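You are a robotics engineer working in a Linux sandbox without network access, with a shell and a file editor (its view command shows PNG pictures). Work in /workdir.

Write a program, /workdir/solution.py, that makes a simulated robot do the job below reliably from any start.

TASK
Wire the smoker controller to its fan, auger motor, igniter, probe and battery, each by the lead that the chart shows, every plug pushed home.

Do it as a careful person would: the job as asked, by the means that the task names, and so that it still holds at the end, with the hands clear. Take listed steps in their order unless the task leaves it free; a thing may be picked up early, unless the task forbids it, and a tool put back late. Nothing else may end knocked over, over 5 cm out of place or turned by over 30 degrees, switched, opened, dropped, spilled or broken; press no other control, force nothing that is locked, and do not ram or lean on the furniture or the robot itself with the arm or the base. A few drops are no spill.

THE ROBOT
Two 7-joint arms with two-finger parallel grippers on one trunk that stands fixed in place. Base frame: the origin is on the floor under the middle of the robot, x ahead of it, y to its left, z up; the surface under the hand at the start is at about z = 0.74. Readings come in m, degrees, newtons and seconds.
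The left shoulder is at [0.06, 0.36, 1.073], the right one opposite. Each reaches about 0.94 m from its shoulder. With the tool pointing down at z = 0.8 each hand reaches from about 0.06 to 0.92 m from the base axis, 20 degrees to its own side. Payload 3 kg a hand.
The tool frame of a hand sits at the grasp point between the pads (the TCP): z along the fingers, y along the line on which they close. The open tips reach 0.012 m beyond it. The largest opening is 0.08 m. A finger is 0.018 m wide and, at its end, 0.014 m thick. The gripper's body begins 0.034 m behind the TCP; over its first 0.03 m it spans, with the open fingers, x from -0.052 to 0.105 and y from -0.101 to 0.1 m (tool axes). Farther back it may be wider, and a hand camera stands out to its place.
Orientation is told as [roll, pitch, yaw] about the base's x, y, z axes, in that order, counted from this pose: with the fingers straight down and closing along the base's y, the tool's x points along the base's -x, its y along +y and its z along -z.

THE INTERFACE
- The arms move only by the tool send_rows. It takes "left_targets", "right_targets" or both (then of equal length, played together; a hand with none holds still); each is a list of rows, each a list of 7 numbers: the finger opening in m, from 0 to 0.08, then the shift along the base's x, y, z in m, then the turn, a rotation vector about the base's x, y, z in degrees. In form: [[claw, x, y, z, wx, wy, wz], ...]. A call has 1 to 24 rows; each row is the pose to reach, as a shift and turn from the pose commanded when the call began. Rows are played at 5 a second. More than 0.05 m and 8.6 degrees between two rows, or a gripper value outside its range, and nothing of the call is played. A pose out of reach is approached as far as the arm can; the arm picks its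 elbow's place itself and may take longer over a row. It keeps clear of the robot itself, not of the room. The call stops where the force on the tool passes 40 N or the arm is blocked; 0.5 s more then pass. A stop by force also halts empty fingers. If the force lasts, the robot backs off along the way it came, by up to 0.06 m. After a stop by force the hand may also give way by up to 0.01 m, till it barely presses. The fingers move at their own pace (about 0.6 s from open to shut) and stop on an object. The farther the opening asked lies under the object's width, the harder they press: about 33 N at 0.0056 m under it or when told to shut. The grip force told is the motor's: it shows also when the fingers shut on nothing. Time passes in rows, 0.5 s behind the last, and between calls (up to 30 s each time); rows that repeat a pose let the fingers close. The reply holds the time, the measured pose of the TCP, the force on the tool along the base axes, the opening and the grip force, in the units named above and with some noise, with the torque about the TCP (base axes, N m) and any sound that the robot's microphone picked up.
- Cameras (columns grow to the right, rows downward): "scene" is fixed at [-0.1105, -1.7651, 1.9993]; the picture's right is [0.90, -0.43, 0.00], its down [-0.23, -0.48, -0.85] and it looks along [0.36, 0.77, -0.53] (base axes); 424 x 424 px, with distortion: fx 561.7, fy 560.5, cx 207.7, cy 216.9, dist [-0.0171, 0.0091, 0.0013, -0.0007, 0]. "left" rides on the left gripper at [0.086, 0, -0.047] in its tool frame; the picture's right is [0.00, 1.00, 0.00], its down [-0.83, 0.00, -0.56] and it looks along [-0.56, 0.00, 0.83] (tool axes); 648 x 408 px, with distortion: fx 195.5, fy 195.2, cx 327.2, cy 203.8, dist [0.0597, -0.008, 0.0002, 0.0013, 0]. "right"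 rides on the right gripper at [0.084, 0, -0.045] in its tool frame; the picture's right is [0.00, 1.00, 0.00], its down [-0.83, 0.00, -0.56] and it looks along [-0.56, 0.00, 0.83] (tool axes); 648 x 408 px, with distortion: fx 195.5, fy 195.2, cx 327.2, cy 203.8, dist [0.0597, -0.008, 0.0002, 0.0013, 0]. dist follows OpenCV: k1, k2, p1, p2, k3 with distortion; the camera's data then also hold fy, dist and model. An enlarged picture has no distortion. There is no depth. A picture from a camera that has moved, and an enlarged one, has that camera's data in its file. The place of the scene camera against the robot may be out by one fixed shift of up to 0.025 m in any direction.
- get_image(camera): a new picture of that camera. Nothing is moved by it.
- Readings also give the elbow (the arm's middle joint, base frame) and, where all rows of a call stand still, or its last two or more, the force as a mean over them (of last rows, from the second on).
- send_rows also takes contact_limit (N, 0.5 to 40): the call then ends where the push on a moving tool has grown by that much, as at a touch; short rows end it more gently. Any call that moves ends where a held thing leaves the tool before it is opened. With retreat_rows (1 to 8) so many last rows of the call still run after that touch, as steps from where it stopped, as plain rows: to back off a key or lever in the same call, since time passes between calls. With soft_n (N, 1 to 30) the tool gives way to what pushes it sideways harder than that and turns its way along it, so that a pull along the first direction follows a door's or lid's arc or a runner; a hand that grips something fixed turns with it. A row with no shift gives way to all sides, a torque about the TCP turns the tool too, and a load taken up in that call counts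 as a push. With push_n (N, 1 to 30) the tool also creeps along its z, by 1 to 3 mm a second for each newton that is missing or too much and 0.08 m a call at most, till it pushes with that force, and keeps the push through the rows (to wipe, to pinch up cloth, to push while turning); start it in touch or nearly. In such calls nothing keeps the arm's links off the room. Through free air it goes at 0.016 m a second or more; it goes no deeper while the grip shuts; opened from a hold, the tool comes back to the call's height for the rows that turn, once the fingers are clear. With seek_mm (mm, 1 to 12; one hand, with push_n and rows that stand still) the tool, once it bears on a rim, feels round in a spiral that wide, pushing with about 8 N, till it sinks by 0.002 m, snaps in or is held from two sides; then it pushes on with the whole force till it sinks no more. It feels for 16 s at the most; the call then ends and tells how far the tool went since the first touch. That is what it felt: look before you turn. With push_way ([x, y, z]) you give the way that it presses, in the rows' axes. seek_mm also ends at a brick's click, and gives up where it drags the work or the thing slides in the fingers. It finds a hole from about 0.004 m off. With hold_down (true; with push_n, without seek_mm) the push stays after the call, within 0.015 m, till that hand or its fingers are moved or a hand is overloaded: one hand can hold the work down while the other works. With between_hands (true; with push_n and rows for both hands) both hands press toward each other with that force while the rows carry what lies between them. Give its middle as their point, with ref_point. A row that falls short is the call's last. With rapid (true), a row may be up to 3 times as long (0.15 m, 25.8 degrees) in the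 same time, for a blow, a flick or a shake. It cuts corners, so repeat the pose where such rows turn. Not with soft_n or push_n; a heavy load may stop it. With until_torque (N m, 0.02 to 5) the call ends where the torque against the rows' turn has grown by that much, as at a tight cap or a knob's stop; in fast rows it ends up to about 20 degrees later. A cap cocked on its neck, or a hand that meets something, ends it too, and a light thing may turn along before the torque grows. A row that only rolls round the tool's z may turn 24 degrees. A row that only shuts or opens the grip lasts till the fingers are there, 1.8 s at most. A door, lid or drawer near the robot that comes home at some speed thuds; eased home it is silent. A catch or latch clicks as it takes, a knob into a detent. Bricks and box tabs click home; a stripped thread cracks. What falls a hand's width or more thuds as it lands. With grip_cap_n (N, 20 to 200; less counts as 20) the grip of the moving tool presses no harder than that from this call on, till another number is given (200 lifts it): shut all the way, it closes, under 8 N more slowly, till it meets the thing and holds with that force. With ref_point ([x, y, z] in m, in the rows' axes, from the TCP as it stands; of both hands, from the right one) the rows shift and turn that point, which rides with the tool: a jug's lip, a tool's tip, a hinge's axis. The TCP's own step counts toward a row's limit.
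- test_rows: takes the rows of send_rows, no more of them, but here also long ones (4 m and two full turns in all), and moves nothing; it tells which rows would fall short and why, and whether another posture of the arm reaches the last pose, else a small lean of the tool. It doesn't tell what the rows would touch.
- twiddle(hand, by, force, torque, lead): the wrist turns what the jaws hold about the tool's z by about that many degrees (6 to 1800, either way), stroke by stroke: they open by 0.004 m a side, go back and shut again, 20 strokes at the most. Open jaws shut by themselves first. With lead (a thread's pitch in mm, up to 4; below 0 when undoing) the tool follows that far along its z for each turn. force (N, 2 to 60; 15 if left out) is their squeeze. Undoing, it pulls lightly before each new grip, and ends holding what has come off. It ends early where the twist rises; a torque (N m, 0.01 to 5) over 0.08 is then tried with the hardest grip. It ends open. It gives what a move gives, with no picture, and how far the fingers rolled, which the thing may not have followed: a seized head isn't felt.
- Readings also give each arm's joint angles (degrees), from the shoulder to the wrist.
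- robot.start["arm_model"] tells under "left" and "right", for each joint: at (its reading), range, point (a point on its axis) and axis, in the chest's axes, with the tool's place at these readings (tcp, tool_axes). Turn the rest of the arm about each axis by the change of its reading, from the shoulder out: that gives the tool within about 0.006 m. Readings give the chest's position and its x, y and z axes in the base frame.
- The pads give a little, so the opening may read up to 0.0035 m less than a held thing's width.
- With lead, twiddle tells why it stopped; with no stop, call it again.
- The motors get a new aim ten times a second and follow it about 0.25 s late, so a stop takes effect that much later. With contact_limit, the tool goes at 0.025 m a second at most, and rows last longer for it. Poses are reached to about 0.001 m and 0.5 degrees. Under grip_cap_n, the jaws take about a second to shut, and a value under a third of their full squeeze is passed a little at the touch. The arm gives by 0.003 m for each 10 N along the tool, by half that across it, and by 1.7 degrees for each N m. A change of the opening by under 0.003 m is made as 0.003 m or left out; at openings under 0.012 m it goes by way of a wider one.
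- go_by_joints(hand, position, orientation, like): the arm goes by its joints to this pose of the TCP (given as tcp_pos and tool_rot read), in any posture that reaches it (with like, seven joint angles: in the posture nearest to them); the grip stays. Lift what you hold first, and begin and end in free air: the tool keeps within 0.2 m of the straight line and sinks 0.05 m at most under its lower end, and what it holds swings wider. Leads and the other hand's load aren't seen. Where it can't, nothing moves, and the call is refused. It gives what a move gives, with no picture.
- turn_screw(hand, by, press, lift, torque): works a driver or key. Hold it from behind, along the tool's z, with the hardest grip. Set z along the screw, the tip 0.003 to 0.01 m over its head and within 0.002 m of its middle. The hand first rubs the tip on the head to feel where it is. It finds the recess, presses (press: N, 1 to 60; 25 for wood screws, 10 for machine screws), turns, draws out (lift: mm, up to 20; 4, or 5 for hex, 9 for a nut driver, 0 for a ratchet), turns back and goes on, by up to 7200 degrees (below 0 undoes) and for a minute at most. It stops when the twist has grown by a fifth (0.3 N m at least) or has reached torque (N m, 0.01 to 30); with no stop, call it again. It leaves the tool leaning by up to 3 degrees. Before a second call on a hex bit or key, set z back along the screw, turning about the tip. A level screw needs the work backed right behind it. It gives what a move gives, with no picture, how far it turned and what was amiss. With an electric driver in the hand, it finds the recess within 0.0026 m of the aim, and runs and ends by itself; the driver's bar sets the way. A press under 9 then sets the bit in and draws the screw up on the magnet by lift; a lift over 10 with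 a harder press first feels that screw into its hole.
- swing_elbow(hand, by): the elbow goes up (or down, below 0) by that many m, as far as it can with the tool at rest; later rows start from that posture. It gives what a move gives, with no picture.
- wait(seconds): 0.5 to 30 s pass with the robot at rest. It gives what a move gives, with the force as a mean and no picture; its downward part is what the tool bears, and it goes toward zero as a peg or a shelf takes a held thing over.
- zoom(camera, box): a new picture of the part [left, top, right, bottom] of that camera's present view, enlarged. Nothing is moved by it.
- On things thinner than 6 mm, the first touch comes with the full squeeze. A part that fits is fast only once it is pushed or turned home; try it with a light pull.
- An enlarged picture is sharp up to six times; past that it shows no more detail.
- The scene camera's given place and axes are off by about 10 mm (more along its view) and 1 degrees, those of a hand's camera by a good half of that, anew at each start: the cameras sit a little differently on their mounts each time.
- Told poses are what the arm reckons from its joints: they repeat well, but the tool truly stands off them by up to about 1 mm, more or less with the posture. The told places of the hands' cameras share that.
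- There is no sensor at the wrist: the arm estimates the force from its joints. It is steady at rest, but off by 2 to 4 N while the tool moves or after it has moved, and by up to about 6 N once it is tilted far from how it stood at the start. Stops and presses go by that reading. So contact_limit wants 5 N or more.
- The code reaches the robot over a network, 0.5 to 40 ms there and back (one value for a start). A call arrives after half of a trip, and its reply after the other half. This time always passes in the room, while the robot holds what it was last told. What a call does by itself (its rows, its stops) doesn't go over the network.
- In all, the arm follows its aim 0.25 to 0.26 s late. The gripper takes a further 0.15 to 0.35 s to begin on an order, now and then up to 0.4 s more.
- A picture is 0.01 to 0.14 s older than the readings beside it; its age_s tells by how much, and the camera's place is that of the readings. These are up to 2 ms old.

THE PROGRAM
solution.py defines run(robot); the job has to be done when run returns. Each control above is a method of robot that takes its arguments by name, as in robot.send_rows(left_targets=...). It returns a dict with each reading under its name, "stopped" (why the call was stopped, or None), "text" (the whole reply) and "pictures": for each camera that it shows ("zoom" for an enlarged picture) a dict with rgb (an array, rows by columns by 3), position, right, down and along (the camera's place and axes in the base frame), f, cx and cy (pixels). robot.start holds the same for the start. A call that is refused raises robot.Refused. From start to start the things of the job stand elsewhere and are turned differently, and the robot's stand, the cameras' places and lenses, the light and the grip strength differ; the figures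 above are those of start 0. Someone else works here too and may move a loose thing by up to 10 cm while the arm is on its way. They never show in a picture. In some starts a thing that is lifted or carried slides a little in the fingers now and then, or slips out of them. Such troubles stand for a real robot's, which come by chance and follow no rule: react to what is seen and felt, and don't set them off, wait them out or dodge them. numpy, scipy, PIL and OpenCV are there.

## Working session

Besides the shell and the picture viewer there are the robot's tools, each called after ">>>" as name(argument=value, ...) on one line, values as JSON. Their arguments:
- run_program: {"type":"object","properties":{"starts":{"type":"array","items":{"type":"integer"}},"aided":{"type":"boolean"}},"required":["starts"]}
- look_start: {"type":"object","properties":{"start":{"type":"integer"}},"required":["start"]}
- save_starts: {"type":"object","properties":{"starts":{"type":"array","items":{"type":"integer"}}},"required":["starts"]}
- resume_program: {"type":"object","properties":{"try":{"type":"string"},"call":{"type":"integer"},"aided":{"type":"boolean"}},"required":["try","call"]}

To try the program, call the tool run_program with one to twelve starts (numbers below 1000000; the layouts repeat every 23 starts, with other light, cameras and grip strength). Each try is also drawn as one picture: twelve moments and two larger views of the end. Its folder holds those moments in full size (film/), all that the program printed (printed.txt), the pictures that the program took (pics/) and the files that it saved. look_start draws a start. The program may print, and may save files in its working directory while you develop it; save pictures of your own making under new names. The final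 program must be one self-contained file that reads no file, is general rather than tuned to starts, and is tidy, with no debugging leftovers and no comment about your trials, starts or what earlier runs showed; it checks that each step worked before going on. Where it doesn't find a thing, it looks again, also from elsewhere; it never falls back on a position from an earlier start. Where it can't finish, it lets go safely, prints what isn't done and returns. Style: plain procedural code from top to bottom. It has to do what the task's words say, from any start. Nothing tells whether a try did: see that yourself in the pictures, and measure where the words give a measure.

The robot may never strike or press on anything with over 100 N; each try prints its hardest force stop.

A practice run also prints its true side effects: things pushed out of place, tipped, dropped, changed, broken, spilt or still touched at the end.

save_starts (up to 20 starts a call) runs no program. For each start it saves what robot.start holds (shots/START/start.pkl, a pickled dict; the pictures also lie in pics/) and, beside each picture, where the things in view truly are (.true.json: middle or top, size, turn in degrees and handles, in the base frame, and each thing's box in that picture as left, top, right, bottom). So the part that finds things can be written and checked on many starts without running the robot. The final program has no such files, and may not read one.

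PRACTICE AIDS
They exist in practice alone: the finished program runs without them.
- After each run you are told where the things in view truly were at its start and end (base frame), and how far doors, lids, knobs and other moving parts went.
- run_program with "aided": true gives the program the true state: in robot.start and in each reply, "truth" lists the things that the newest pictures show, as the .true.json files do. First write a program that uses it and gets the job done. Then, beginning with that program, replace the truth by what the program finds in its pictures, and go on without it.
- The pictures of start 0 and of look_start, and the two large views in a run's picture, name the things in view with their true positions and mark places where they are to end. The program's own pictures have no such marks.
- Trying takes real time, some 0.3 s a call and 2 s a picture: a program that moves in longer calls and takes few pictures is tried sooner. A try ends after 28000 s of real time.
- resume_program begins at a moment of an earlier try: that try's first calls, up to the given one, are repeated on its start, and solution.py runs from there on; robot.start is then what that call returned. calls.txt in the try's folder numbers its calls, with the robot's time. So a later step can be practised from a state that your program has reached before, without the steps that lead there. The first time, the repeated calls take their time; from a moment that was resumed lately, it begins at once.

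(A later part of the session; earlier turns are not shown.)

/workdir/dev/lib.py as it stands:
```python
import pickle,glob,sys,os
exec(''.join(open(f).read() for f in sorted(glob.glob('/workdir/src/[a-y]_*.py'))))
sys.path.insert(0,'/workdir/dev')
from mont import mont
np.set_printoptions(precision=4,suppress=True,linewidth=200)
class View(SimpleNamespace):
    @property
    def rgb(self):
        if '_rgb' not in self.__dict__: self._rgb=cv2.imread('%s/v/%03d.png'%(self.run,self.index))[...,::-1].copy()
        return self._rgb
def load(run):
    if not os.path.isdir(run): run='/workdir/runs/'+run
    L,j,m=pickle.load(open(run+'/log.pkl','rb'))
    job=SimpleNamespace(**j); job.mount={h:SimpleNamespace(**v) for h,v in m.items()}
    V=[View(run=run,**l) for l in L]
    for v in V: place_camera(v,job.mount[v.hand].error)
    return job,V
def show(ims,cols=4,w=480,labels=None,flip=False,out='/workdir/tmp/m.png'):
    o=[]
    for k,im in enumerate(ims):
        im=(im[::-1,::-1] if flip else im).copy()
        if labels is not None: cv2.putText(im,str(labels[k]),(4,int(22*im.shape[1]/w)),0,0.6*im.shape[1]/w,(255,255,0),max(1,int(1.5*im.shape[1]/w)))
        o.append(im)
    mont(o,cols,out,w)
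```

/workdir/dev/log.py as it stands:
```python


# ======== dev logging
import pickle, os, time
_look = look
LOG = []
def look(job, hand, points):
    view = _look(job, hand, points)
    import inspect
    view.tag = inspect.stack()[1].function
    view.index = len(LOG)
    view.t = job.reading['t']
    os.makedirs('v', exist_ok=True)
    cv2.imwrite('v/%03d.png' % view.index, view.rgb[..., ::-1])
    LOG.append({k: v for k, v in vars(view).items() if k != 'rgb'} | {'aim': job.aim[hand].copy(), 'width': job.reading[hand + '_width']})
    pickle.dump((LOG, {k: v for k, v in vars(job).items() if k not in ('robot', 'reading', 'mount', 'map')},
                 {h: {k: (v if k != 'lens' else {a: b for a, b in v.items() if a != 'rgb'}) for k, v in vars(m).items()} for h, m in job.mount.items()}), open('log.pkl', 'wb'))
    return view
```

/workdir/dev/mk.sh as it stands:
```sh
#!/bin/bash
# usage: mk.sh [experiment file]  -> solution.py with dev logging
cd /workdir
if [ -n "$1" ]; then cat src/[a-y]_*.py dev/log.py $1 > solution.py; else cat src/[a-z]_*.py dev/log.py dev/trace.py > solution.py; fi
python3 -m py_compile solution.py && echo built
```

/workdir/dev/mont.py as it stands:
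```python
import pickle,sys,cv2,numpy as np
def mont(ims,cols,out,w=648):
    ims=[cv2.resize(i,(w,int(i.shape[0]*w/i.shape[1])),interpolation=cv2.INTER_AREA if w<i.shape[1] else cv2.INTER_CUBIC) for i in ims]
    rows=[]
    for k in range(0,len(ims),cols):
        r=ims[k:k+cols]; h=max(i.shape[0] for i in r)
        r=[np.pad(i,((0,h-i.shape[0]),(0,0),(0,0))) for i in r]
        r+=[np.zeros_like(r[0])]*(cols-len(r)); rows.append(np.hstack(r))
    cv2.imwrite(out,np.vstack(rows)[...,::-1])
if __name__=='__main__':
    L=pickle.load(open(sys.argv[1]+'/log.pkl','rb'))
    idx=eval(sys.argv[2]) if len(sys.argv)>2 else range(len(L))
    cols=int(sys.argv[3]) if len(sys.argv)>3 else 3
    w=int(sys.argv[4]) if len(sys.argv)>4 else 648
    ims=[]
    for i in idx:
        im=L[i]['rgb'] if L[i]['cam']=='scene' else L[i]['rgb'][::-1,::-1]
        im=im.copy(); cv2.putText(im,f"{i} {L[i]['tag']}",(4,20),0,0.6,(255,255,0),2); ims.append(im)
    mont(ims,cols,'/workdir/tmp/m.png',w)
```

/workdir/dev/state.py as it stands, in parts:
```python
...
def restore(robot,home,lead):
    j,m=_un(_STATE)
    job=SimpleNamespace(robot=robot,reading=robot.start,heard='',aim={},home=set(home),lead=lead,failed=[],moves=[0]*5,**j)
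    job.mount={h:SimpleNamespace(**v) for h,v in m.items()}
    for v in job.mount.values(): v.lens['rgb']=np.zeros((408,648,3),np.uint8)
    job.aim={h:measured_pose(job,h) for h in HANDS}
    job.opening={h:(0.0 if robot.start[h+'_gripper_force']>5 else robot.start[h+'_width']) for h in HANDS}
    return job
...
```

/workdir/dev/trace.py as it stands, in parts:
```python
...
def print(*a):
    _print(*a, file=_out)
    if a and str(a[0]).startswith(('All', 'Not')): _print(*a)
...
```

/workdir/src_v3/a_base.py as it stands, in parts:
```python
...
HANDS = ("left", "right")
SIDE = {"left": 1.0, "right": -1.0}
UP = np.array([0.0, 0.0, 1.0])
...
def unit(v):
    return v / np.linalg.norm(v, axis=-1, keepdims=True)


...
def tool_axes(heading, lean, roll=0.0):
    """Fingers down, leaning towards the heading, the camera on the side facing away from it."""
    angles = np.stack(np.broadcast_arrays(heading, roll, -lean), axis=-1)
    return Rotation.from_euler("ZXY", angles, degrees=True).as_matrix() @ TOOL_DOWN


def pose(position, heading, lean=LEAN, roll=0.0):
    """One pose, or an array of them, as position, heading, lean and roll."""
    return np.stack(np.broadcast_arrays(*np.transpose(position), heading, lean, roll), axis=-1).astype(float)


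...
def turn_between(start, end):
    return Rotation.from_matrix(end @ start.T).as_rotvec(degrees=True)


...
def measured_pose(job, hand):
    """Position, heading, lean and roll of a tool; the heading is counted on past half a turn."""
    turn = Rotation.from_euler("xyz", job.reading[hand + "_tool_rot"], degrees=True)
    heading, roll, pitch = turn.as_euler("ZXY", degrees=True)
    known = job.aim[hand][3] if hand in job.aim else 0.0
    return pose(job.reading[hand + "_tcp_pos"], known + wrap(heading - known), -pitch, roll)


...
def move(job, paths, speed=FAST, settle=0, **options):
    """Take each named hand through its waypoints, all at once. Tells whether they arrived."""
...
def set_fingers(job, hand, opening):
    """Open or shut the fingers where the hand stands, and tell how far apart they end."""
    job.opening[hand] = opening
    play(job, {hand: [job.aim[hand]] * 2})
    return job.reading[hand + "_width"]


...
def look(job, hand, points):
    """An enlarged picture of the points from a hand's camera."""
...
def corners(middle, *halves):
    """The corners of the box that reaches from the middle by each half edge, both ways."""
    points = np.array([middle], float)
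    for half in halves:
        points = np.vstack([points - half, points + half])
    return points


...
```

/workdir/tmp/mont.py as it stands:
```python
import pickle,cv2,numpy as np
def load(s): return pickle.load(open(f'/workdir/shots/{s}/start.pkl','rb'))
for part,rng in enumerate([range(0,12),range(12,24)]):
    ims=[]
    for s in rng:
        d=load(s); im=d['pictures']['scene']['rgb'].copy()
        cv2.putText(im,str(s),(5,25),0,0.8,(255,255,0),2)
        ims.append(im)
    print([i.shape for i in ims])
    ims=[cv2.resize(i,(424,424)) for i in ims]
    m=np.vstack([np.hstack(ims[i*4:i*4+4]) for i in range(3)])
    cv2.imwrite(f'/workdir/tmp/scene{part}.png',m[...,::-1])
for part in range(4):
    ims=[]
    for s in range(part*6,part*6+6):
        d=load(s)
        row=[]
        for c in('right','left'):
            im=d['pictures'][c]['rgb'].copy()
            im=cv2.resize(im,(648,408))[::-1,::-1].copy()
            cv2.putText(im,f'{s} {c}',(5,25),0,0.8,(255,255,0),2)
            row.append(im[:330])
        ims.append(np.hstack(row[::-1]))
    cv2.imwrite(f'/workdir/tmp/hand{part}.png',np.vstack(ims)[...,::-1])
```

View /workdir/tmp/m.png

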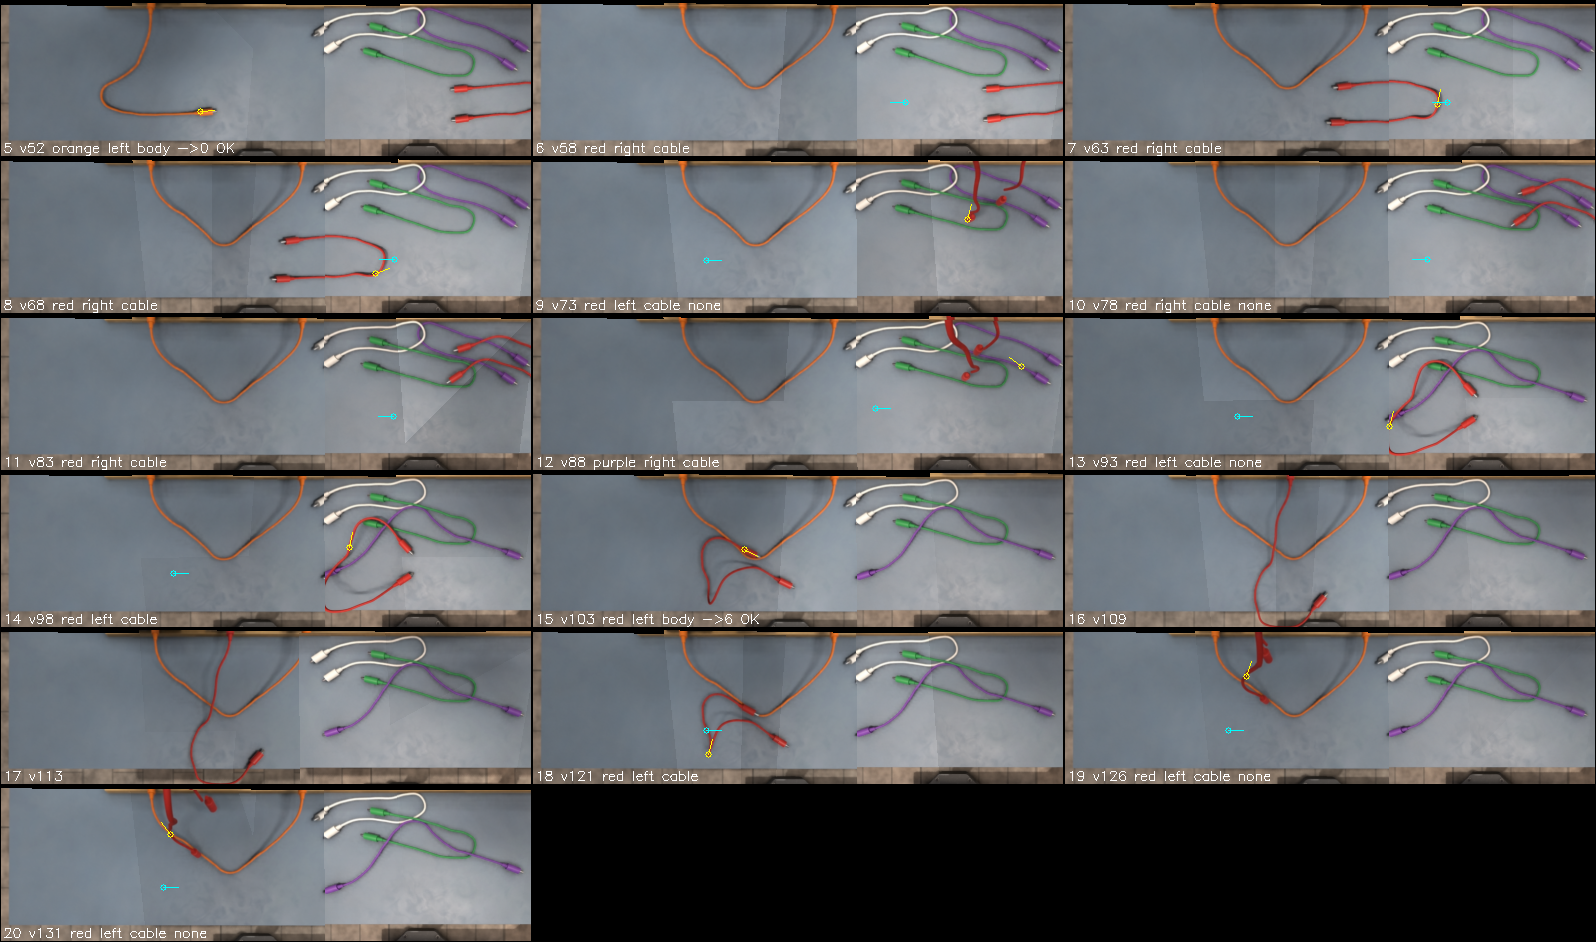

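```bash
cd /workdir; python3 dev/seq.py 016_start17 15 26 1.8 0.3 -0.62;  grep -n "!!\|failed" runs/016_start6/trace.txt | head -8 | cut -c1-400; grep -n "!!\|failed" runs/016_start4/trace.txt | head -12| cut -c1-400; ls runs/016_start4; tail -5 runs/016_start4/calls.txt | cut -c1-300
```

```text
55 surveys
33:   move failed rise {'left': array([ 7.,  0.,  1., -0.,  1.,  0.])}
87:   !! #272 t471  ['left hand out of reach, approached as far as the arm can: row 9 (row 9: joint 1, 7 at its end (1 is at the shoulder); short by 0.003 m and 1.0 degrees)']
88:   move failed hover_over {'left': array([ 25., 118.,  15., -20., -11.,   0.]), 'right': array([ 27.,  82., -12.,   0.,  -4.,   0.])}
89:   !! #273 t472  ['left hand out of reach, approached as far as the arm can: row 1 (row 1: joint 1, 7 at its end (1 is at the shoulder); short by 0.04 m and 8.0 degrees)']
90:   move failed hover_over {'left': array([ 25., 119.,  16., -20., -12.,   0.])}
95:   !! #281 t481  ['left hand out of reach, approached as far as the arm can: row 9 (row 9: joint 1, 7 at its end (1 is at the shoulder); short by 0.006 m and 1.0 degrees)']
96:   move failed hover_over {'left': array([ 24., 119.,  14., -20., -11.,  -0.]), 'right': array([ 29.,  86., -11.,   0.,  -4.,   0.])}
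97:   !! #282 t482  ['left hand out of reach, approached as far as the arm can: row 1 (row 1: joint 1, 7 at its end (1 is at the shoulder); short by 0.04 m and 8.0 degrees)']
14:   !! #83 t121  ['left hand out of reach, approached as far as the arm can: row 1 (row 1: joint 6, 7 at its end (1 is at the shoulder); short by 0.04 m and 8.0 degrees)']
15:   move failed look_at_table {'left': array([-102.,  215.,  -56.,    1.,   44.,   -0.]), 'right': array([-131., -321.,   57.,    0.,   18.,    0.])}
16:   !! #84 t122  ['left hand out of reach, approached as far as the arm can: row 1 (row 1: joint 6, 7 at its end (1 is at the shoulder); short by 0.039 m and 7.0 degrees)']
17:   move failed look_at_table {'left': array([-102.,  213.,  -57.,    1.,   44.,    0.]), 'right': array([-114., -281.,   50.,    0.,   16.,   -0.])}
18:   !! #85 t122  ['left hand out of reach, approached as far as the arm can: row 1 (row 1: joint 6, 7 at its end (1 is at the shoulder); short by 0.038 m and 7.0 degrees)']
19:   move failed look_at_table {'left': array([-102.,  211.,  -57.,    1.,   44.,    0.]), 'right': array([ -99., -241.,   42.,   -0.,   13.,   -0.])}
23:   !! #90 t126  ['left hand out of reach, approached as far as the arm can: row 4 (row 4: joint 6, 7 at its end (1 is at the shoulder); short by 0.005 m and 2.0 degrees)']
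24:   move failed hover_over {'left': array([-14., 132.,  -2.,  63.,   0.,   1.]), 'right': array([0., 0., 0., 0., 0., 0.])}
25:   !! #91 t126  ['left hand out of reach, approached as far as the arm can: row 1 (row 1: joint 5, 6, 7 at its end (1 is at the shoulder); short by 0.01 m and 4.0 degrees)']
26:   move failed hover_over {'left': array([-14., 124.,  -3.,  59.,   1.,   1.])}
27:   !! #93 t128  ['left hand out of reach, approached as far as the arm can: row 1 (row 1: joint 5, 6, 7 at its end (1 is at the shoulder); short by 0.018 m and 1.0 degrees)']
29:   !! #94 t129  ['left hand out of reach, approached as far as the arm can: row 1 (row 1: joint 5, 6, 7 at its end (1 is at the shoulder); short by 0.026 m and 8.0 degrees)']
calls.txt
film
film.png
log.pkl
pics
printed.txt
solution.py
trace.txt
v
485 476.5 s zoom
486 481.0 s send_rows
487 481.7 s send_rows
488 482.6 s send_rows
489 483.3 s send_rows
```

View /workdir/tmp/m.png

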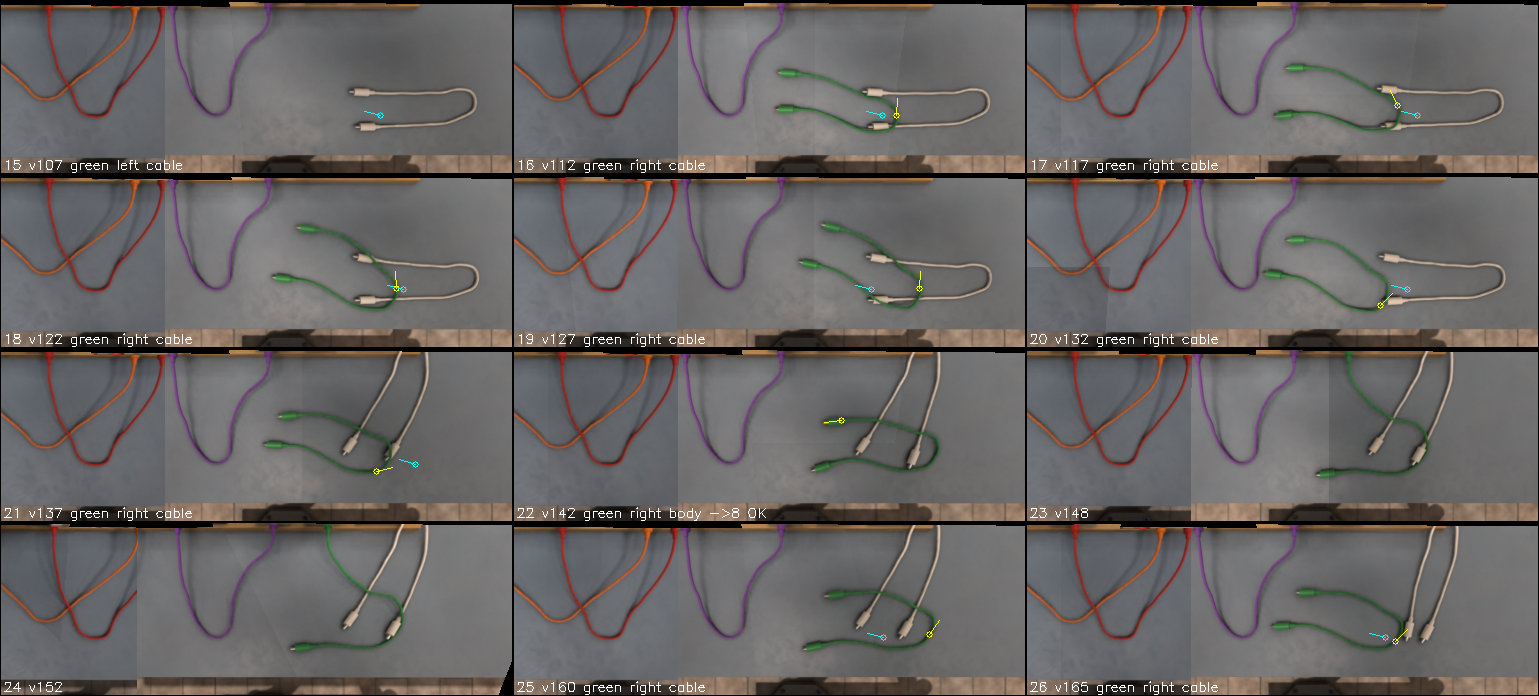

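```bash
cd /workdir; cat tmp/s1.py; ls runs/016_start12/film runs/016_start12/pics | head -40; sed -n '/v68/,/v78/p' runs/016_start12/trace.txt | cut -c1-250;  sed -n '/v121/,/v131/p' runs/016_start12/trace.txt | cut -c1-250; python3 tmp/s1.py 016_start12 "[72,75,76,87,90,125,126,127]" 4 400
```

```text
exec(open('/workdir/dev/lib.py').read())
job,V=load(sys.argv[1]); idx=eval(sys.argv[2])
cols=int(sys.argv[3]) if len(sys.argv)>3 else 4
w=int(sys.argv[4]) if len(sys.argv)>4 else 400
show([V[i].rgb for i in idx],cols,w,['%d %s'%(i,V[i].tag[:8]) for i in idx],flip=len(sys.argv)>5)
runs/016_start12/film:
00_0s.png
01_29s.png
02_67s.png
03_95s.png
04_146s.png
05_184s.png
06_264s.png
07_331s.png
08_468s.png
09_583s.png
10_758s.png
11_817s.png

runs/016_start12/pics:
000_left.json
000_left.png
000_right.json
000_right.png
000_scene.json
000_scene.png
002_zoom.json
002_zoom.png
004_zoom.json
004_zoom.png
005_zoom.json
005_zoom.png
006_zoom.json
006_zoom.png
007_zoom.json
007_zoom.png
010_zoom.json
010_zoom.png
011_zoom.json
011_zoom.png
012_zoom.json
012_zoom.png
013_zoom.json
013_zoom.png
015_zoom.json
SURVEY #169 v68 t287 lead red home [0, 5] r(0.154 +0.080 h98) r(0.230 +0.099 h93) p(0.079 -0.377 h-123) p(0.116 -0.352 h-124) g(0.092 -0.080 h74) g(0.042 -0.092 h74) w(0.046 +0.023 h121) w(0.083 -0.001 h122)
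   direct inf
 take advance red right cable s=0.19 o=0.020 (0.221 -0.088 h-71) cost 0.65 #169 v72
   place (0.193 -0.126 h90) hand -53
   shut w=0.0031 z=-0.2 F [ 1.4 -0.7  3.1]
   !! #176 t312  ['right hand out of reach, approached as far as the arm can: row 7 (row 7: the arm is stretched; short by 0.01 m and 1.0 degrees)']
   move failed carry {'right': array([ -3., -10.,   1.,  -1.,   0.,  -0.])}
SURVEY #185 v73 t324 lead red home [0, 5] r(0.065 -0.223 h172) r(0.019 -0.229 h-6) p(0.080 -0.376 h-123) p(0.116 -0.351 h-124) g(0.042 -0.092 h74) g(0.092 -0.080 h75) w(0.046 +0.024 h121) w(0.083 -0.001 h121)
   direct inf
 take advance red left cable s=0.06 o=0.034 (0.112 -0.209 h-15) cost 3.59 #185 v77
   place (0.194 +0.314 h-90) hand -87
   -> None
SURVEY #194 v78 t336 lead red home [0, 5] r(0.055 -0.266 h109) r(0.113 -0.250 h125) p(0.116 -0.352 h-124) p(0.079 -0.376 h-123) g(0.042 -0.092 h74) g(0.092 -0.080 h75) w(0.046 +0.023 h121) w(0.083 -0.001 h121)
SURVEY #302 v121 t533 lead red home [0, 5] r(0.151 +0.230 h-122) r(0.213 +0.169 h-123) p(0.195 -0.002 h108) p(0.154 -0.362 h-111) g(0.042 -0.094 h79) g(0.092 -0.080 h77) w(0.046 +0.023 h121) w(0.083 -0.001 h122)
   direct 2.89
 take advance red left cable s=0.19 o=0.020 (0.240 +0.309 h-17) cost 0.87 #302 v125
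   place (0.193 +0.314 h-90) hand -66
   shut w=0.0027 z=-0.4 F [-0.8 -1.  -0.3]
SURVEY #318 v126 t568 lead red home [0, 5] r(0.128 +0.263 h-118) r(0.028 +0.268 h-2) p(0.195 -0.003 h108) p(0.154 -0.362 h-111) g(0.042 -0.094 h79) g(0.092 -0.080 h77) w(0.046 +0.023 h121) w(0.083 -0.001 h121)
   direct inf
 take advance red left cable s=0.07 o=0.020 (0.084 +0.297 h-21) cost 4.05 #318 v130
   place (0.193 +0.334 h-90) hand -60
   -> None
SURVEY #327 v131 t578 lead red home [0, 5] r(0.123 +0.271 h-123) r(0.031 +0.244 h-154) p(0.195 -0.002 h108) p(0.154 -0.362 h-111) g(0.042 -0.094 h79) g(0.092 -0.080 h77) w(0.046 +0.024 h121) w(0.083 -0.001 h121)
```

View /workdir/tmp/m.png

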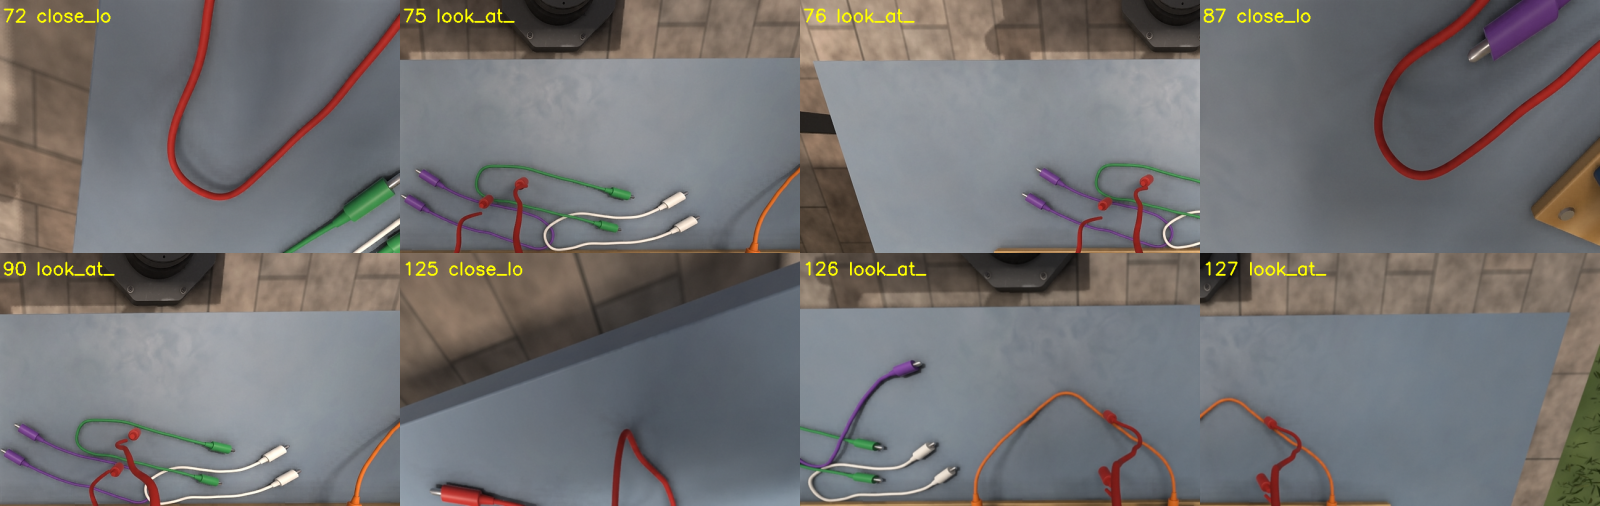

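```bash
cd /workdir; sed -n 168,186p runs/016_start12/calls.txt; sed -n 302,320p runs/016_start12/calls.txt; python3 dev/state.py 016_start12 > tmp/st12.py
cat tmp/st12.py > dev/x20.py; cat >> dev/x20.py <<'EOF'
np.set_printoptions(precision=3, suppress=True, linewidth=200)
def snap(job,name):
    a=job.robot.get_image(camera='left')['pictures']['left']['rgb']
    b=look(job,'right',corners(job.aim['left'][:3]-UP*0.03,job.inward*0.1,UP*0.1)).rgb
    c=look(job,'left',corners(job.aim['left'][:3],job.inward*0.04,job.left*0.06,UP*0.03)).rgb
    for k,im in zip('abc',(a,b,c)): cv2.imwrite('%s_%s.png'%(name,k),np.asarray(im)[...,::-1])
def hooked(robot):
    job=restore(robot,[0,5],1)
    move(job,{'right':[pose([0.58,0.12,0.98],90,60)],'left':[pose([0.6,0.36,1.0],0,0)]},settle=2)
    snap(job,'s0'); print(job.reading['left_width'])
    set_fingers(job,'left',0.08); snap(job,'s1')
    set_fingers(job,'left',0.03); snap(job,'s2')
    move(job,{'left':[pose([0.6,0.36,1.0],0,-50)]},settle=2); snap(job,'s3')
    move(job,{'left':[pose([0.6,0.36,1.0],0,50)]},settle=2); snap(job,'s4')
def joints(robot):
    chest = np.array(robot.start["chest position"])
    job = SimpleNamespace(robot=robot, reading=robot.start, heard="", aim={}, opening=dict.fromkeys(HANDS, 0.08))
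    job.aim = {hand: measured_pose(job, hand) for hand in HANDS}
    def go(x,y,z,h,l):
        ok=move(job,{k:[pose([x,(y if k==hand else 0.6)*SIDE[k],z if k==hand else 1.1],h*SIDE[k]*(k==hand),l*(k==hand))] for k in HANDS})
        print(hand[0],x,y,z,h,l,ok,np.round(job.reading[hand+'_joint angles']).astype(int).tolist(),np.round(job.reading[hand+'_elbow'],2), '' if ok else np.round(job.aim[hand],2))
    hand='left'
    for y,hs in ((0.3,(0,90,120,140,0,-120,-150,-180,0)),(0.1,(0,60,90,110,0,-120,-170,0)),(-0.05,(0,60,80,100,0,-120,-180,0)),(0.6,(0,120,150,0,-100,-130,-160,0))):
        for h in hs: go(0.58,y,0.92,h,24)
def run(robot):
    hooked(robot) if robot.start['t']>1 else joints(robot)
EOF
dev/mk.sh dev/x20.py
```

```text
168 287.1 s zoom
169 287.1 s zoom
170 292.8 s send_rows
171 292.8 s zoom
172 296.2 s send_rows
173 297.6 s send_rows
174 298.5 s send_rows
175 309.1 s send_rows
176 311.5 s send_rows
177 314.4 s send_rows
178 318.3 s send_rows
179 319.6 s send_rows
180 321.6 s send_rows
181 324.3 s send_rows
182 324.3 s zoom
183 324.4 s zoom
184 324.5 s zoom
185 324.5 s zoom
186 330.4 s send_rows
302 532.8 s zoom
303 537.7 s send_rows
304 537.7 s zoom
305 541.1 s send_rows
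306 542.5 s send_rows
307 543.4 s send_rows
308 554.0 s send_rows
309 556.1 s send_rows
310 560.1 s send_rows
311 561.4 s send_rows
312 562.7 s send_rows
313 564.7 s send_rows
314 567.8 s send_rows
315 567.8 s zoom
316 567.9 s zoom
317 568.0 s zoom
318 568.0 s zoom
319 572.8 s send_rows
320 572.8 s zoom
built
```

>>> run_program(starts=[0])

```text
start 0: the program ran to its end; ended at 88 s after 35 calls; force stops 0; side effects: none; picture: runs/017_start0/film.png
truly, at the start (base frame, m): orange lead middle [0.634, -0.281, 0.745]; orange plug middle [0.575, -0.388, 0.746], turned 162.0 degrees; orange plug middle [0.616, -0.395, 0.746], turned 156.0 degrees; red lead middle [0.538, 0.132, 0.743]; red plug middle [0.575, 0.245, 0.746], turned -29.0 degrees; red plug middle [0.615, 0.226, 0.747], turned -45.0 degrees; purple lead middle [0.686, -0.377, 0.744]; purple plug middle [0.69, -0.493, 0.746], turned 11.0 degrees; purple plug middle [0.733, -0.491, 0.746], turned 14.0 degrees; green lead middle [0.632, 0.239, 0.742]; green plug middle [0.667, 0.354, 0.746], turned 14.0 degrees; green plug middle [0.706, 0.334, 0.746], turned 57.0 degrees; white lead middle [0.747, -0.172, 0.742]; white plug middle [0.714, -0.057, 0.746], turned 59.0 degrees; white plug middle [0.757, -0.053, 0.746], turned 26.0 degrees
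truly, at the end (base frame, m): orange lead middle [0.634, -0.281, 0.745]; orange plug middle [0.575, -0.388, 0.746], turned 162.0 degrees; orange plug middle [0.616, -0.395, 0.746], turned 156.0 degrees; red lead middle [0.538, 0.132, 0.743]; red plug middle [0.575, 0.245, 0.746], turned -29.0 degrees; red plug middle [0.615, 0.226, 0.747], turned -45.0 degrees; purple lead middle [0.686, -0.377, 0.744]; purple plug middle [0.69, -0.493, 0.746], turned 11.0 degrees; purple plug middle [0.733, -0.491, 0.746], turned 14.0 degrees; green lead middle [0.632, 0.239, 0.742]; green plug middle [0.667, 0.354, 0.746], turned 14.0 degrees; green plug middle [0.706, 0.334, 0.746], turned 57.0 degrees; white lead middle [0.747, -0.172, 0.742]; white plug middle [0.714, -0.057, 0.746], turned 59.0 degrees; white plug middle [0.757, -0.053, 0.746], turned 26.0 degrees
7 0.35 1.38] 
l 0.58 0.3 0.92 90 24 True [44, 13, -32, 128, -22, 48, 118] [0.19 0.29 1.36] 
l 0.58 0.3 0.92 120 24 True [74, 35, -66, 120, 15, 61, 119] [0.19 0.18 1.31] 
l 0.58 0.3 0.92 140 24 True [78, 59, -79, 113, 41, 80, 118] [0.2  0.11 1.22] 
l 0.58 0.3 0.92 0 24 True [66, 11, -53, 146, 34, 5, -18] [0.16 0.29 1.37] 
l 0.58 0.3 0.92 -120 24 True [29, 17, -29, 122, 33, 62, -141] [0.22 0.32 1.36] 
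l 0.58 0.3 0.92 -150 24 True [29, 21, -28, 115, 23, 70, -162] [0.24 0.31 1.34] 
l 0.58 0.3 0.92 -180 24 True [28, 22, -24, 112, 11, 73, -182] [0.24 0.3  1.34] 
l 0.58 0.3 0.92 0 24 True [64, 10, -52, 146, 30, 5, -15] [0.17 0.29 1.37] 
l 0.58 0.1 0.92 0 24 True [88, 26, -57, 133, 30, 14, 10] [0.13 0.18 1.34] 
l 0.58 0.1 0.92 60 24 True [100, 52, -74, 118, 34, 50, 71] [0.09 0.09 1.25] 
l 0.58 0.1 0.92 90 24 True [94, 58, -74, 108, 35, 68, 97] [0.12 0.08 1.22] 
l 0.58 0.1 0.92 110 24 True [89, 60, -74, 101, 39, 79, 113] [0.14 0.08 1.21] 
l 0.58 0.1 0.92 0 24 True [88, 26, -57, 134, 30, 13, 10] [0.13 0.18 1.34] 
l 0.58 0.1 0.92 -120 24 True [32, 20, -12, 116, 35, 55, -122] [0.22 0.28 1.34] 
l 0.58 0.1 0.92 -170 24 True [31, 28, -10, 101, 18, 73, -157] [0.25 0.26 1.32] 
l 0.58 0.1 0.92 0 24 True [87, 25, -56, 134, 26, 13, 13] [0.14 0.19 1.34] 
l 0.58 -0.05 0.92 0 24 True [91, 38, -52, 114, 27, 25, 27] [0.12 0.12 1.29] 
l 0.58 -0.05 0.92 60 24 True [94, 58, -66, 94, 31, 63, 85] [0.11 0.07 1.21] 
l 0.58 -0.05 0.92 80 24 True [90, 61, -66, 86, 33, 75, 103] [0.14 0.07 1.2 ] 
l 0.58 -0.05 0.92 100 24 True [85, 66, -69, 76, 40, 88, 119] [0.16 0.07 1.17] 
l 0.58 -0.05 0.92 0 24 True [95, 42, -57, 114, 37, 27, 20] [0.11 0.11 1.28] 
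l 0.58 -0.05 0.92 -120 24 True [45, 30, -13, 101, 38, 54, -110] [0.24 0.21 1.31] 
l 0.58 -0.05 0.92 -180 24 True [40, 42, -8, 77, 18, 82, -153] [0.28 0.2  1.25] 
l 0.58 -0.05 0.92 0 24 True [94, 42, -56, 114, 34, 27, 22] [0.11 0.11 1.28] 
l 0.58 0.6 0.92 0 24 True [20, 17, -43, 132, 59, 23, -72] [0.22 0.36 1.36] 
l 0.58 0.6 0.92 120 24 True [51, 64, -80, 116, 45, 60, 72] [0.3  0.18 1.2 ] 
l 0.58 0.6 0.92 150 24 True [44, 67, -80, 106, 45, 78, 99] [0.33 0.21 1.19] 
l 0.58 0.6 0.92 0 24 True [20, 17, -42, 132, 59, 22, -73] [0.22 0.36 1.36] 
l 0.58 0.6 0.92 -100 24 True [1, 28, -35, 108, 35, 71, -150] [0.27 0.4  1.32] 
l 0.58 0.6 0.92 -130 24 True [-1, 31, -31, 101, 23, 77, -171] [0.28 0.41 1.31] 
l 0.58 0.6 0.92 -160 24 True [0, 31, -29, 99, 12, 77, -193] [0.29 0.4  1.31] 
l 0.58 0.6 0.92 0 24 True [20, 17, -43, 132, 60, 22, -73] [0.22 0.36 1.36]
```

>>> resume_program(try="016_start12", call=318)

```text
start 12: the program ran to its end; ended at 583 s after 20 calls; force stops 0; side effects: none; picture: runs/018_start12/film.png
truly, at the start (base frame, m): orange lead middle [0.613, -0.026, 0.742]; orange plug middle [0.6, -0.145, 0.746], turned 90.0 degrees; orange plug middle [0.644, -0.142, 0.746], turned 178.0 degrees; red lead middle [0.603, 0.144, 0.742]; red plug middle [0.628, 0.261, 0.746], turned 145.0 degrees; red plug middle [0.669, 0.244, 0.746], turned 4.0 degrees; purple lead middle [0.739, -0.209, 0.742]; purple plug middle [0.672, -0.303, 0.746], turned 3.0 degrees; purple plug middle [0.709, -0.328, 0.746], turned 141.0 degrees; green lead middle [0.681, 0.322, 0.742]; green plug middle [0.605, 0.414, 0.746], turned 79.0 degrees; green plug middle [0.643, 0.436, 0.746], turned 63.0 degrees; white lead middle [0.754, -0.051, 0.743];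 white plug middle [0.706, 0.046, 0.746], turned -151.0 degrees; white plug middle [0.743, 0.071, 0.746], turned -150.0 degrees
truly, at the end (base frame, m): orange lead middle [0.684, 0.262, 0.761]; orange plug middle [0.777, 0.134, 0.786], turned -100.0 degrees; orange plug middle [0.777, 0.395, 0.786], turned -93.0 degrees; red lead middle [0.643, 0.453, 0.764]; red plug middle [0.654, 0.364, 0.747], turned -163.0 degrees; red plug middle [0.587, 0.377, 0.747], turned -174.0 degrees; purple lead middle [0.671, -0.125, 0.745]; purple plug middle [0.594, 0.045, 0.747], turned -162.0 degrees; purple plug middle [0.634, -0.312, 0.747], turned -20.0 degrees; green lead middle [0.693, -0.154, 0.743]; green plug middle [0.696, -0.033, 0.747], turned 107.0 degrees; green plug middle [0.746, -0.046, 0.747], turned -62.0 degrees; white lead middle [0.754, -0.052, 0.742]; white plug middle [0.706, 0.046, 0.747], turned -150.0 degrees; white plug middle [0.743, 0.071, 0.747], turned -151.0 degrees
0.0238
```

```bash
cd /workdir
ls runs/018_start12; head -3 runs/017_start0/printed.txt; python3 -c "
import sys; sys.path.insert(0,'dev')
from mont import mont; import cv2
ims=[cv2.imread('runs/018_start12/s%d_%s.png'%(i,k))[...,::-1] for k in 'bc' for i in range(5)]
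mont(ims,5,'tmp/m.png',330)"
```

```text
calls.txt
film
film.png
log.pkl
pics
printed.txt
s0_a.png
s0_b.png
s0_c.png
s1_a.png
s1_b.png
s1_c.png
s2_a.png
s2_b.png
s2_c.png
s3_a.png
s3_b.png
s3_c.png
s4_a.png
s4_b.png
s4_c.png
solution.py
v
l 0.58 0.3 0.92 0 24 True [7, 6, -3, 147, -19, 4, 23] [0.17 0.35 1.38] 
l 0.58 0.3 0.92 90 24 True [44, 13, -32, 128, -22, 48, 118] [0.19 0.29 1.36] 
l 0.58 0.3 0.92 120 24 True [74, 35, -66, 120, 15, 61, 119] [0.19 0.18 1.31] 
```

View /workdir/tmp/m.png

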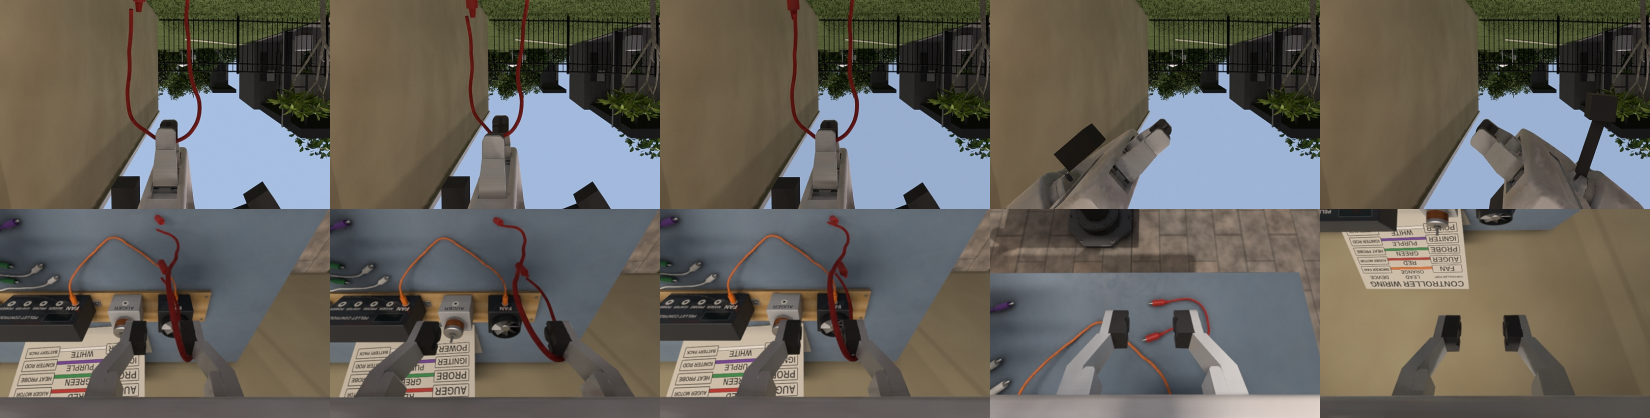

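```bash
cd /workdir
cat > tmp/ik.py <<'EOF'
exec(open('/workdir/dev/lib.py').read())
s=pickle.load(open('/workdir/shots/0/start.pkl','rb')); m=s['arm_model']['left']; chest=np.array(s['chest position'])
P,A,at=np.array(m['point']),np.array(m['axis']),np.array(m['at']); rng=np.array(m['range'])
def fk(q):
    p=np.array(m['tcp']); R=np.array(m['tool_axes']).T
    for j in range(6,-1,-1):
        r=Rotation.from_rotvec(unit(A[j])*(q[j]-at[j]),degrees=True).as_matrix(); p=P[j]+r@(p-P[j]); R=r@R
    return p+chest,R
def ik(x,y,z,h,l,q0=None):
    T=tool_axes(h,l)
    def f(q):
        p,R=fk(q); return np.r_[(p-[x,y,z])*1000,turn_between(R,T)*10,q[2]*0.02]
    az=np.degrees(np.arctan2(y-.36,x-.06))
    r=least_squares(f,[-az,15,0,120,0,50,h-az]); return np.round(r.x).astype(int),np.linalg.norm(r.fun[:6])
if __name__=='__main__':
  print(fk([7,6,-3,147,-19,4,23])[0])
  for z in (0.755,0.825,0.92,1.01):
    for l in (24,12,0):
        print('z',z,'lean',l,'q6,q2 for x=.54...78:',[tuple(int(v) for v in ik(x,0.36,z,0,l)[0][[5,1]]) for x in (0.54,0.58,0.62,0.66,0.70,0.74,0.78)])
  for y in (0.3,0.1,-0.05):
    for z,l in ((0.755,24),(0.92,24),(0.92,0)):
        az=np.degrees(np.arctan2(y-.36,.57-.06))
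        print(y,z,l,'az %.0f'%az,[(d,int(ik(0.57,y,z,az+d,l)[0][6])) for d in (100,115,130,-150,-180)])
EOF
python3 tmp/ik.py; sed -n 8,16p runs/016_start4/trace.txt | cut -c1-200; sed -n 74,88p runs/016_start6/trace.txt | cut -c1-200
```

```text
[0.5785 0.3005 0.9158]
z 0.755 lean 24 q6,q2 for x=.54...78: [(-25, 33), (-20, 35), (-15, 37), (-11, 40), (-6, 43), (-1, 47), (5, 51)]
z 0.755 lean 12 q6,q2 for x=.54...78: [(-5, 29), (-1, 31), (4, 35), (8, 38), (13, 42), (18, 47), (24, 52)]
z 0.755 lean 0 q6,q2 for x=.54...78: [(14, 28), (18, 31), (23, 35), (27, 39), (32, 44), (37, 49), (44, 56)]
z 0.825 lean 24 q6,q2 for x=.54...78: [(-16, 18), (-12, 22), (-8, 25), (-4, 29), (1, 33), (5, 37), (10, 42)]
z 0.825 lean 12 q6,q2 for x=.54...78: [(4, 16), (8, 20), (11, 24), (15, 28), (19, 33), (24, 38), (29, 43)]
z 0.825 lean 0 q6,q2 for x=.54...78: [(23, 16), (26, 21), (30, 25), (34, 30), (38, 35), (43, 41), (49, 48)]
z 0.92 lean 24 q6,q2 for x=.54...78: [(0, 0), (2, 5), (5, 10), (8, 15), (11, 20), (15, 26), (19, 31)]
z 0.92 lean 12 q6,q2 for x=.54...78: [(19, 0), (21, 5), (24, 11), (26, 16), (30, 22), (33, 28), (38, 34)]
z 0.92 lean 0 q6,q2 for x=.54...78: [(37, 2), (39, 8), (41, 14), (45, 20), (48, 26), (52, 32), (57, 39)]
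z 1.01 lean 24 q6,q2 for x=.54...78: [(17, -14), (17, -8), (18, -1), (20, 5), (22, 11), (25, 17), (29, 23)]
z 1.01 lean 12 q6,q2 for x=.54...78: [(34, -12), (35, -5), (36, 1), (38, 7), (41, 14), (44, 20), (48, 27)]
z 1.01 lean 0 q6,q2 for x=.54...78: [(51, -7), (52, -1), (54, 6), (56, 12), (59, 19), (63, 26), (67, 34)]
0.3 0.755 24 az -7 [(100, 141), (115, 147), (130, 154), (-150, -164), (-180, -180)]
0.3 0.92 24 az -7 [(100, 127), (115, 137), (130, 147), (-150, -160), (-180, -180)]
0.3 0.92 0 az -7 [(100, 100), (115, 115), (130, 130), (-150, -150), (-180, -180)]
0.1 0.755 24 az -27 [(100, 135), (115, 143), (130, 150), (-150, -162), (-180, -180)]
0.1 0.92 24 az -27 [(100, 124), (115, 135), (130, 145), (-150, -159), (-180, -180)]
0.1 0.92 0 az -27 [(100, 100), (115, 115), (130, 130), (-150, -150), (-180, -180)]
-0.05 0.755 24 az -39 [(100, 128), (115, 137), (130, 146), (-150, -159), (-180, -180)]
-0.05 0.92 24 az -39 [(100, 120), (115, 131), (130, 142), (-150, -157), (-180, -180)]
-0.05 0.92 0 az -39 [(100, 100), (115, 115), (130, 130), (-150, -150), (-180, -180)]
   shut w=0.0019 z=-0.1 F [-2.5  0.3  2.7]
SURVEY #71 v36 t90 lead orange home [] o(0.195 -0.240 h-92) o(0.152 -0.241 h-93) r(0.055 -0.340 h90) r(0.098 -0.341 h86) p(0.166 -0.404 h-81) p(0.123 -0.397 h-81) g(0.211 +0.549 h128) g(0.169 +0.573 h
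   direct 10.79
 take advance orange left cable s=0.22 o=0.020 (0.164 -0.036 h-0) cost 0.38 #71 v40
   place (0.192 +0.456 h-90) hand 3
   shut w=0.0021 z=-0.0 F [-1.2 -1.8  3.2]
   !! #83 t121  ['left hand out of reach, approached as far as the arm can: row 1 (row 1: joint 6, 7 at its end (1 is at the shoulder); short by 0.04 m and 8.0 degrees)']
   move failed look_at_table {'left': array([-102.,  215.,  -56.,    1.,   44.,   -0.]), 'right': array([-131., -321.,   57.,    0.,   18.,    0.])}
   !! #84 t122  ['left hand out of reach, approached as far as the arm can: row 1 (row 1: joint 6, 7 at its end (1 is at the shoulder); short by 0.039 m and 7.0 degrees)']
 take advance green left cable s=0.23 o=0.020 (0.098 +0.393 h21) cost 1.70 #238 v96
   place (0.196 -0.425 h75) hand -22
   shut w=0.0027 z=0.1 F [0.4 3.2 2.1]
SURVEY #254 v97 t438 lead green home [0, 1, 3, 5, 6, 7] g(0.131 -0.233 h79) g(0.178 -0.224 h77) w(0.126 -0.394 h99) w(0.187 -0.365 h88)
   direct 0.02
 take wire green right body (0.133 -0.244 h79) cost 0.02 #254 v101
   shut w=0.0118 z=1.2 F [ 1.1 -0.9  3.1]
   plug_in socket 8 #259 v102
   ring [ 0.  -0.6 -0. ] bias [0. 0. 0.]
   push seek 2.9 1.6 1.7 lean 22 dt 6 snap
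SURVEY #271 v103 t468 lead green home [0, 1, 3, 5, 6, 7, 8] g(0.180 -0.208 h77) w(0.125 -0.393 h98) w(0.185 -0.364 h89)
   direct 0.20
 take wire green left body (0.183 -0.219 h77) cost 0.20 #271 v107
   !! #272 t471  ['left hand out of reach, approached as far as the arm can: row 9 (row 9: joint 1, 7 at its end (1 is at the shoulder); short by 0.003 m and 1.0 degrees)']
   move failed hover_over {'left': array([ 25., 118.,  15., -20., -11.,   0.]), 'right': array([ 27.,  82., -12.,   0.,  -4.,   0.])}
```

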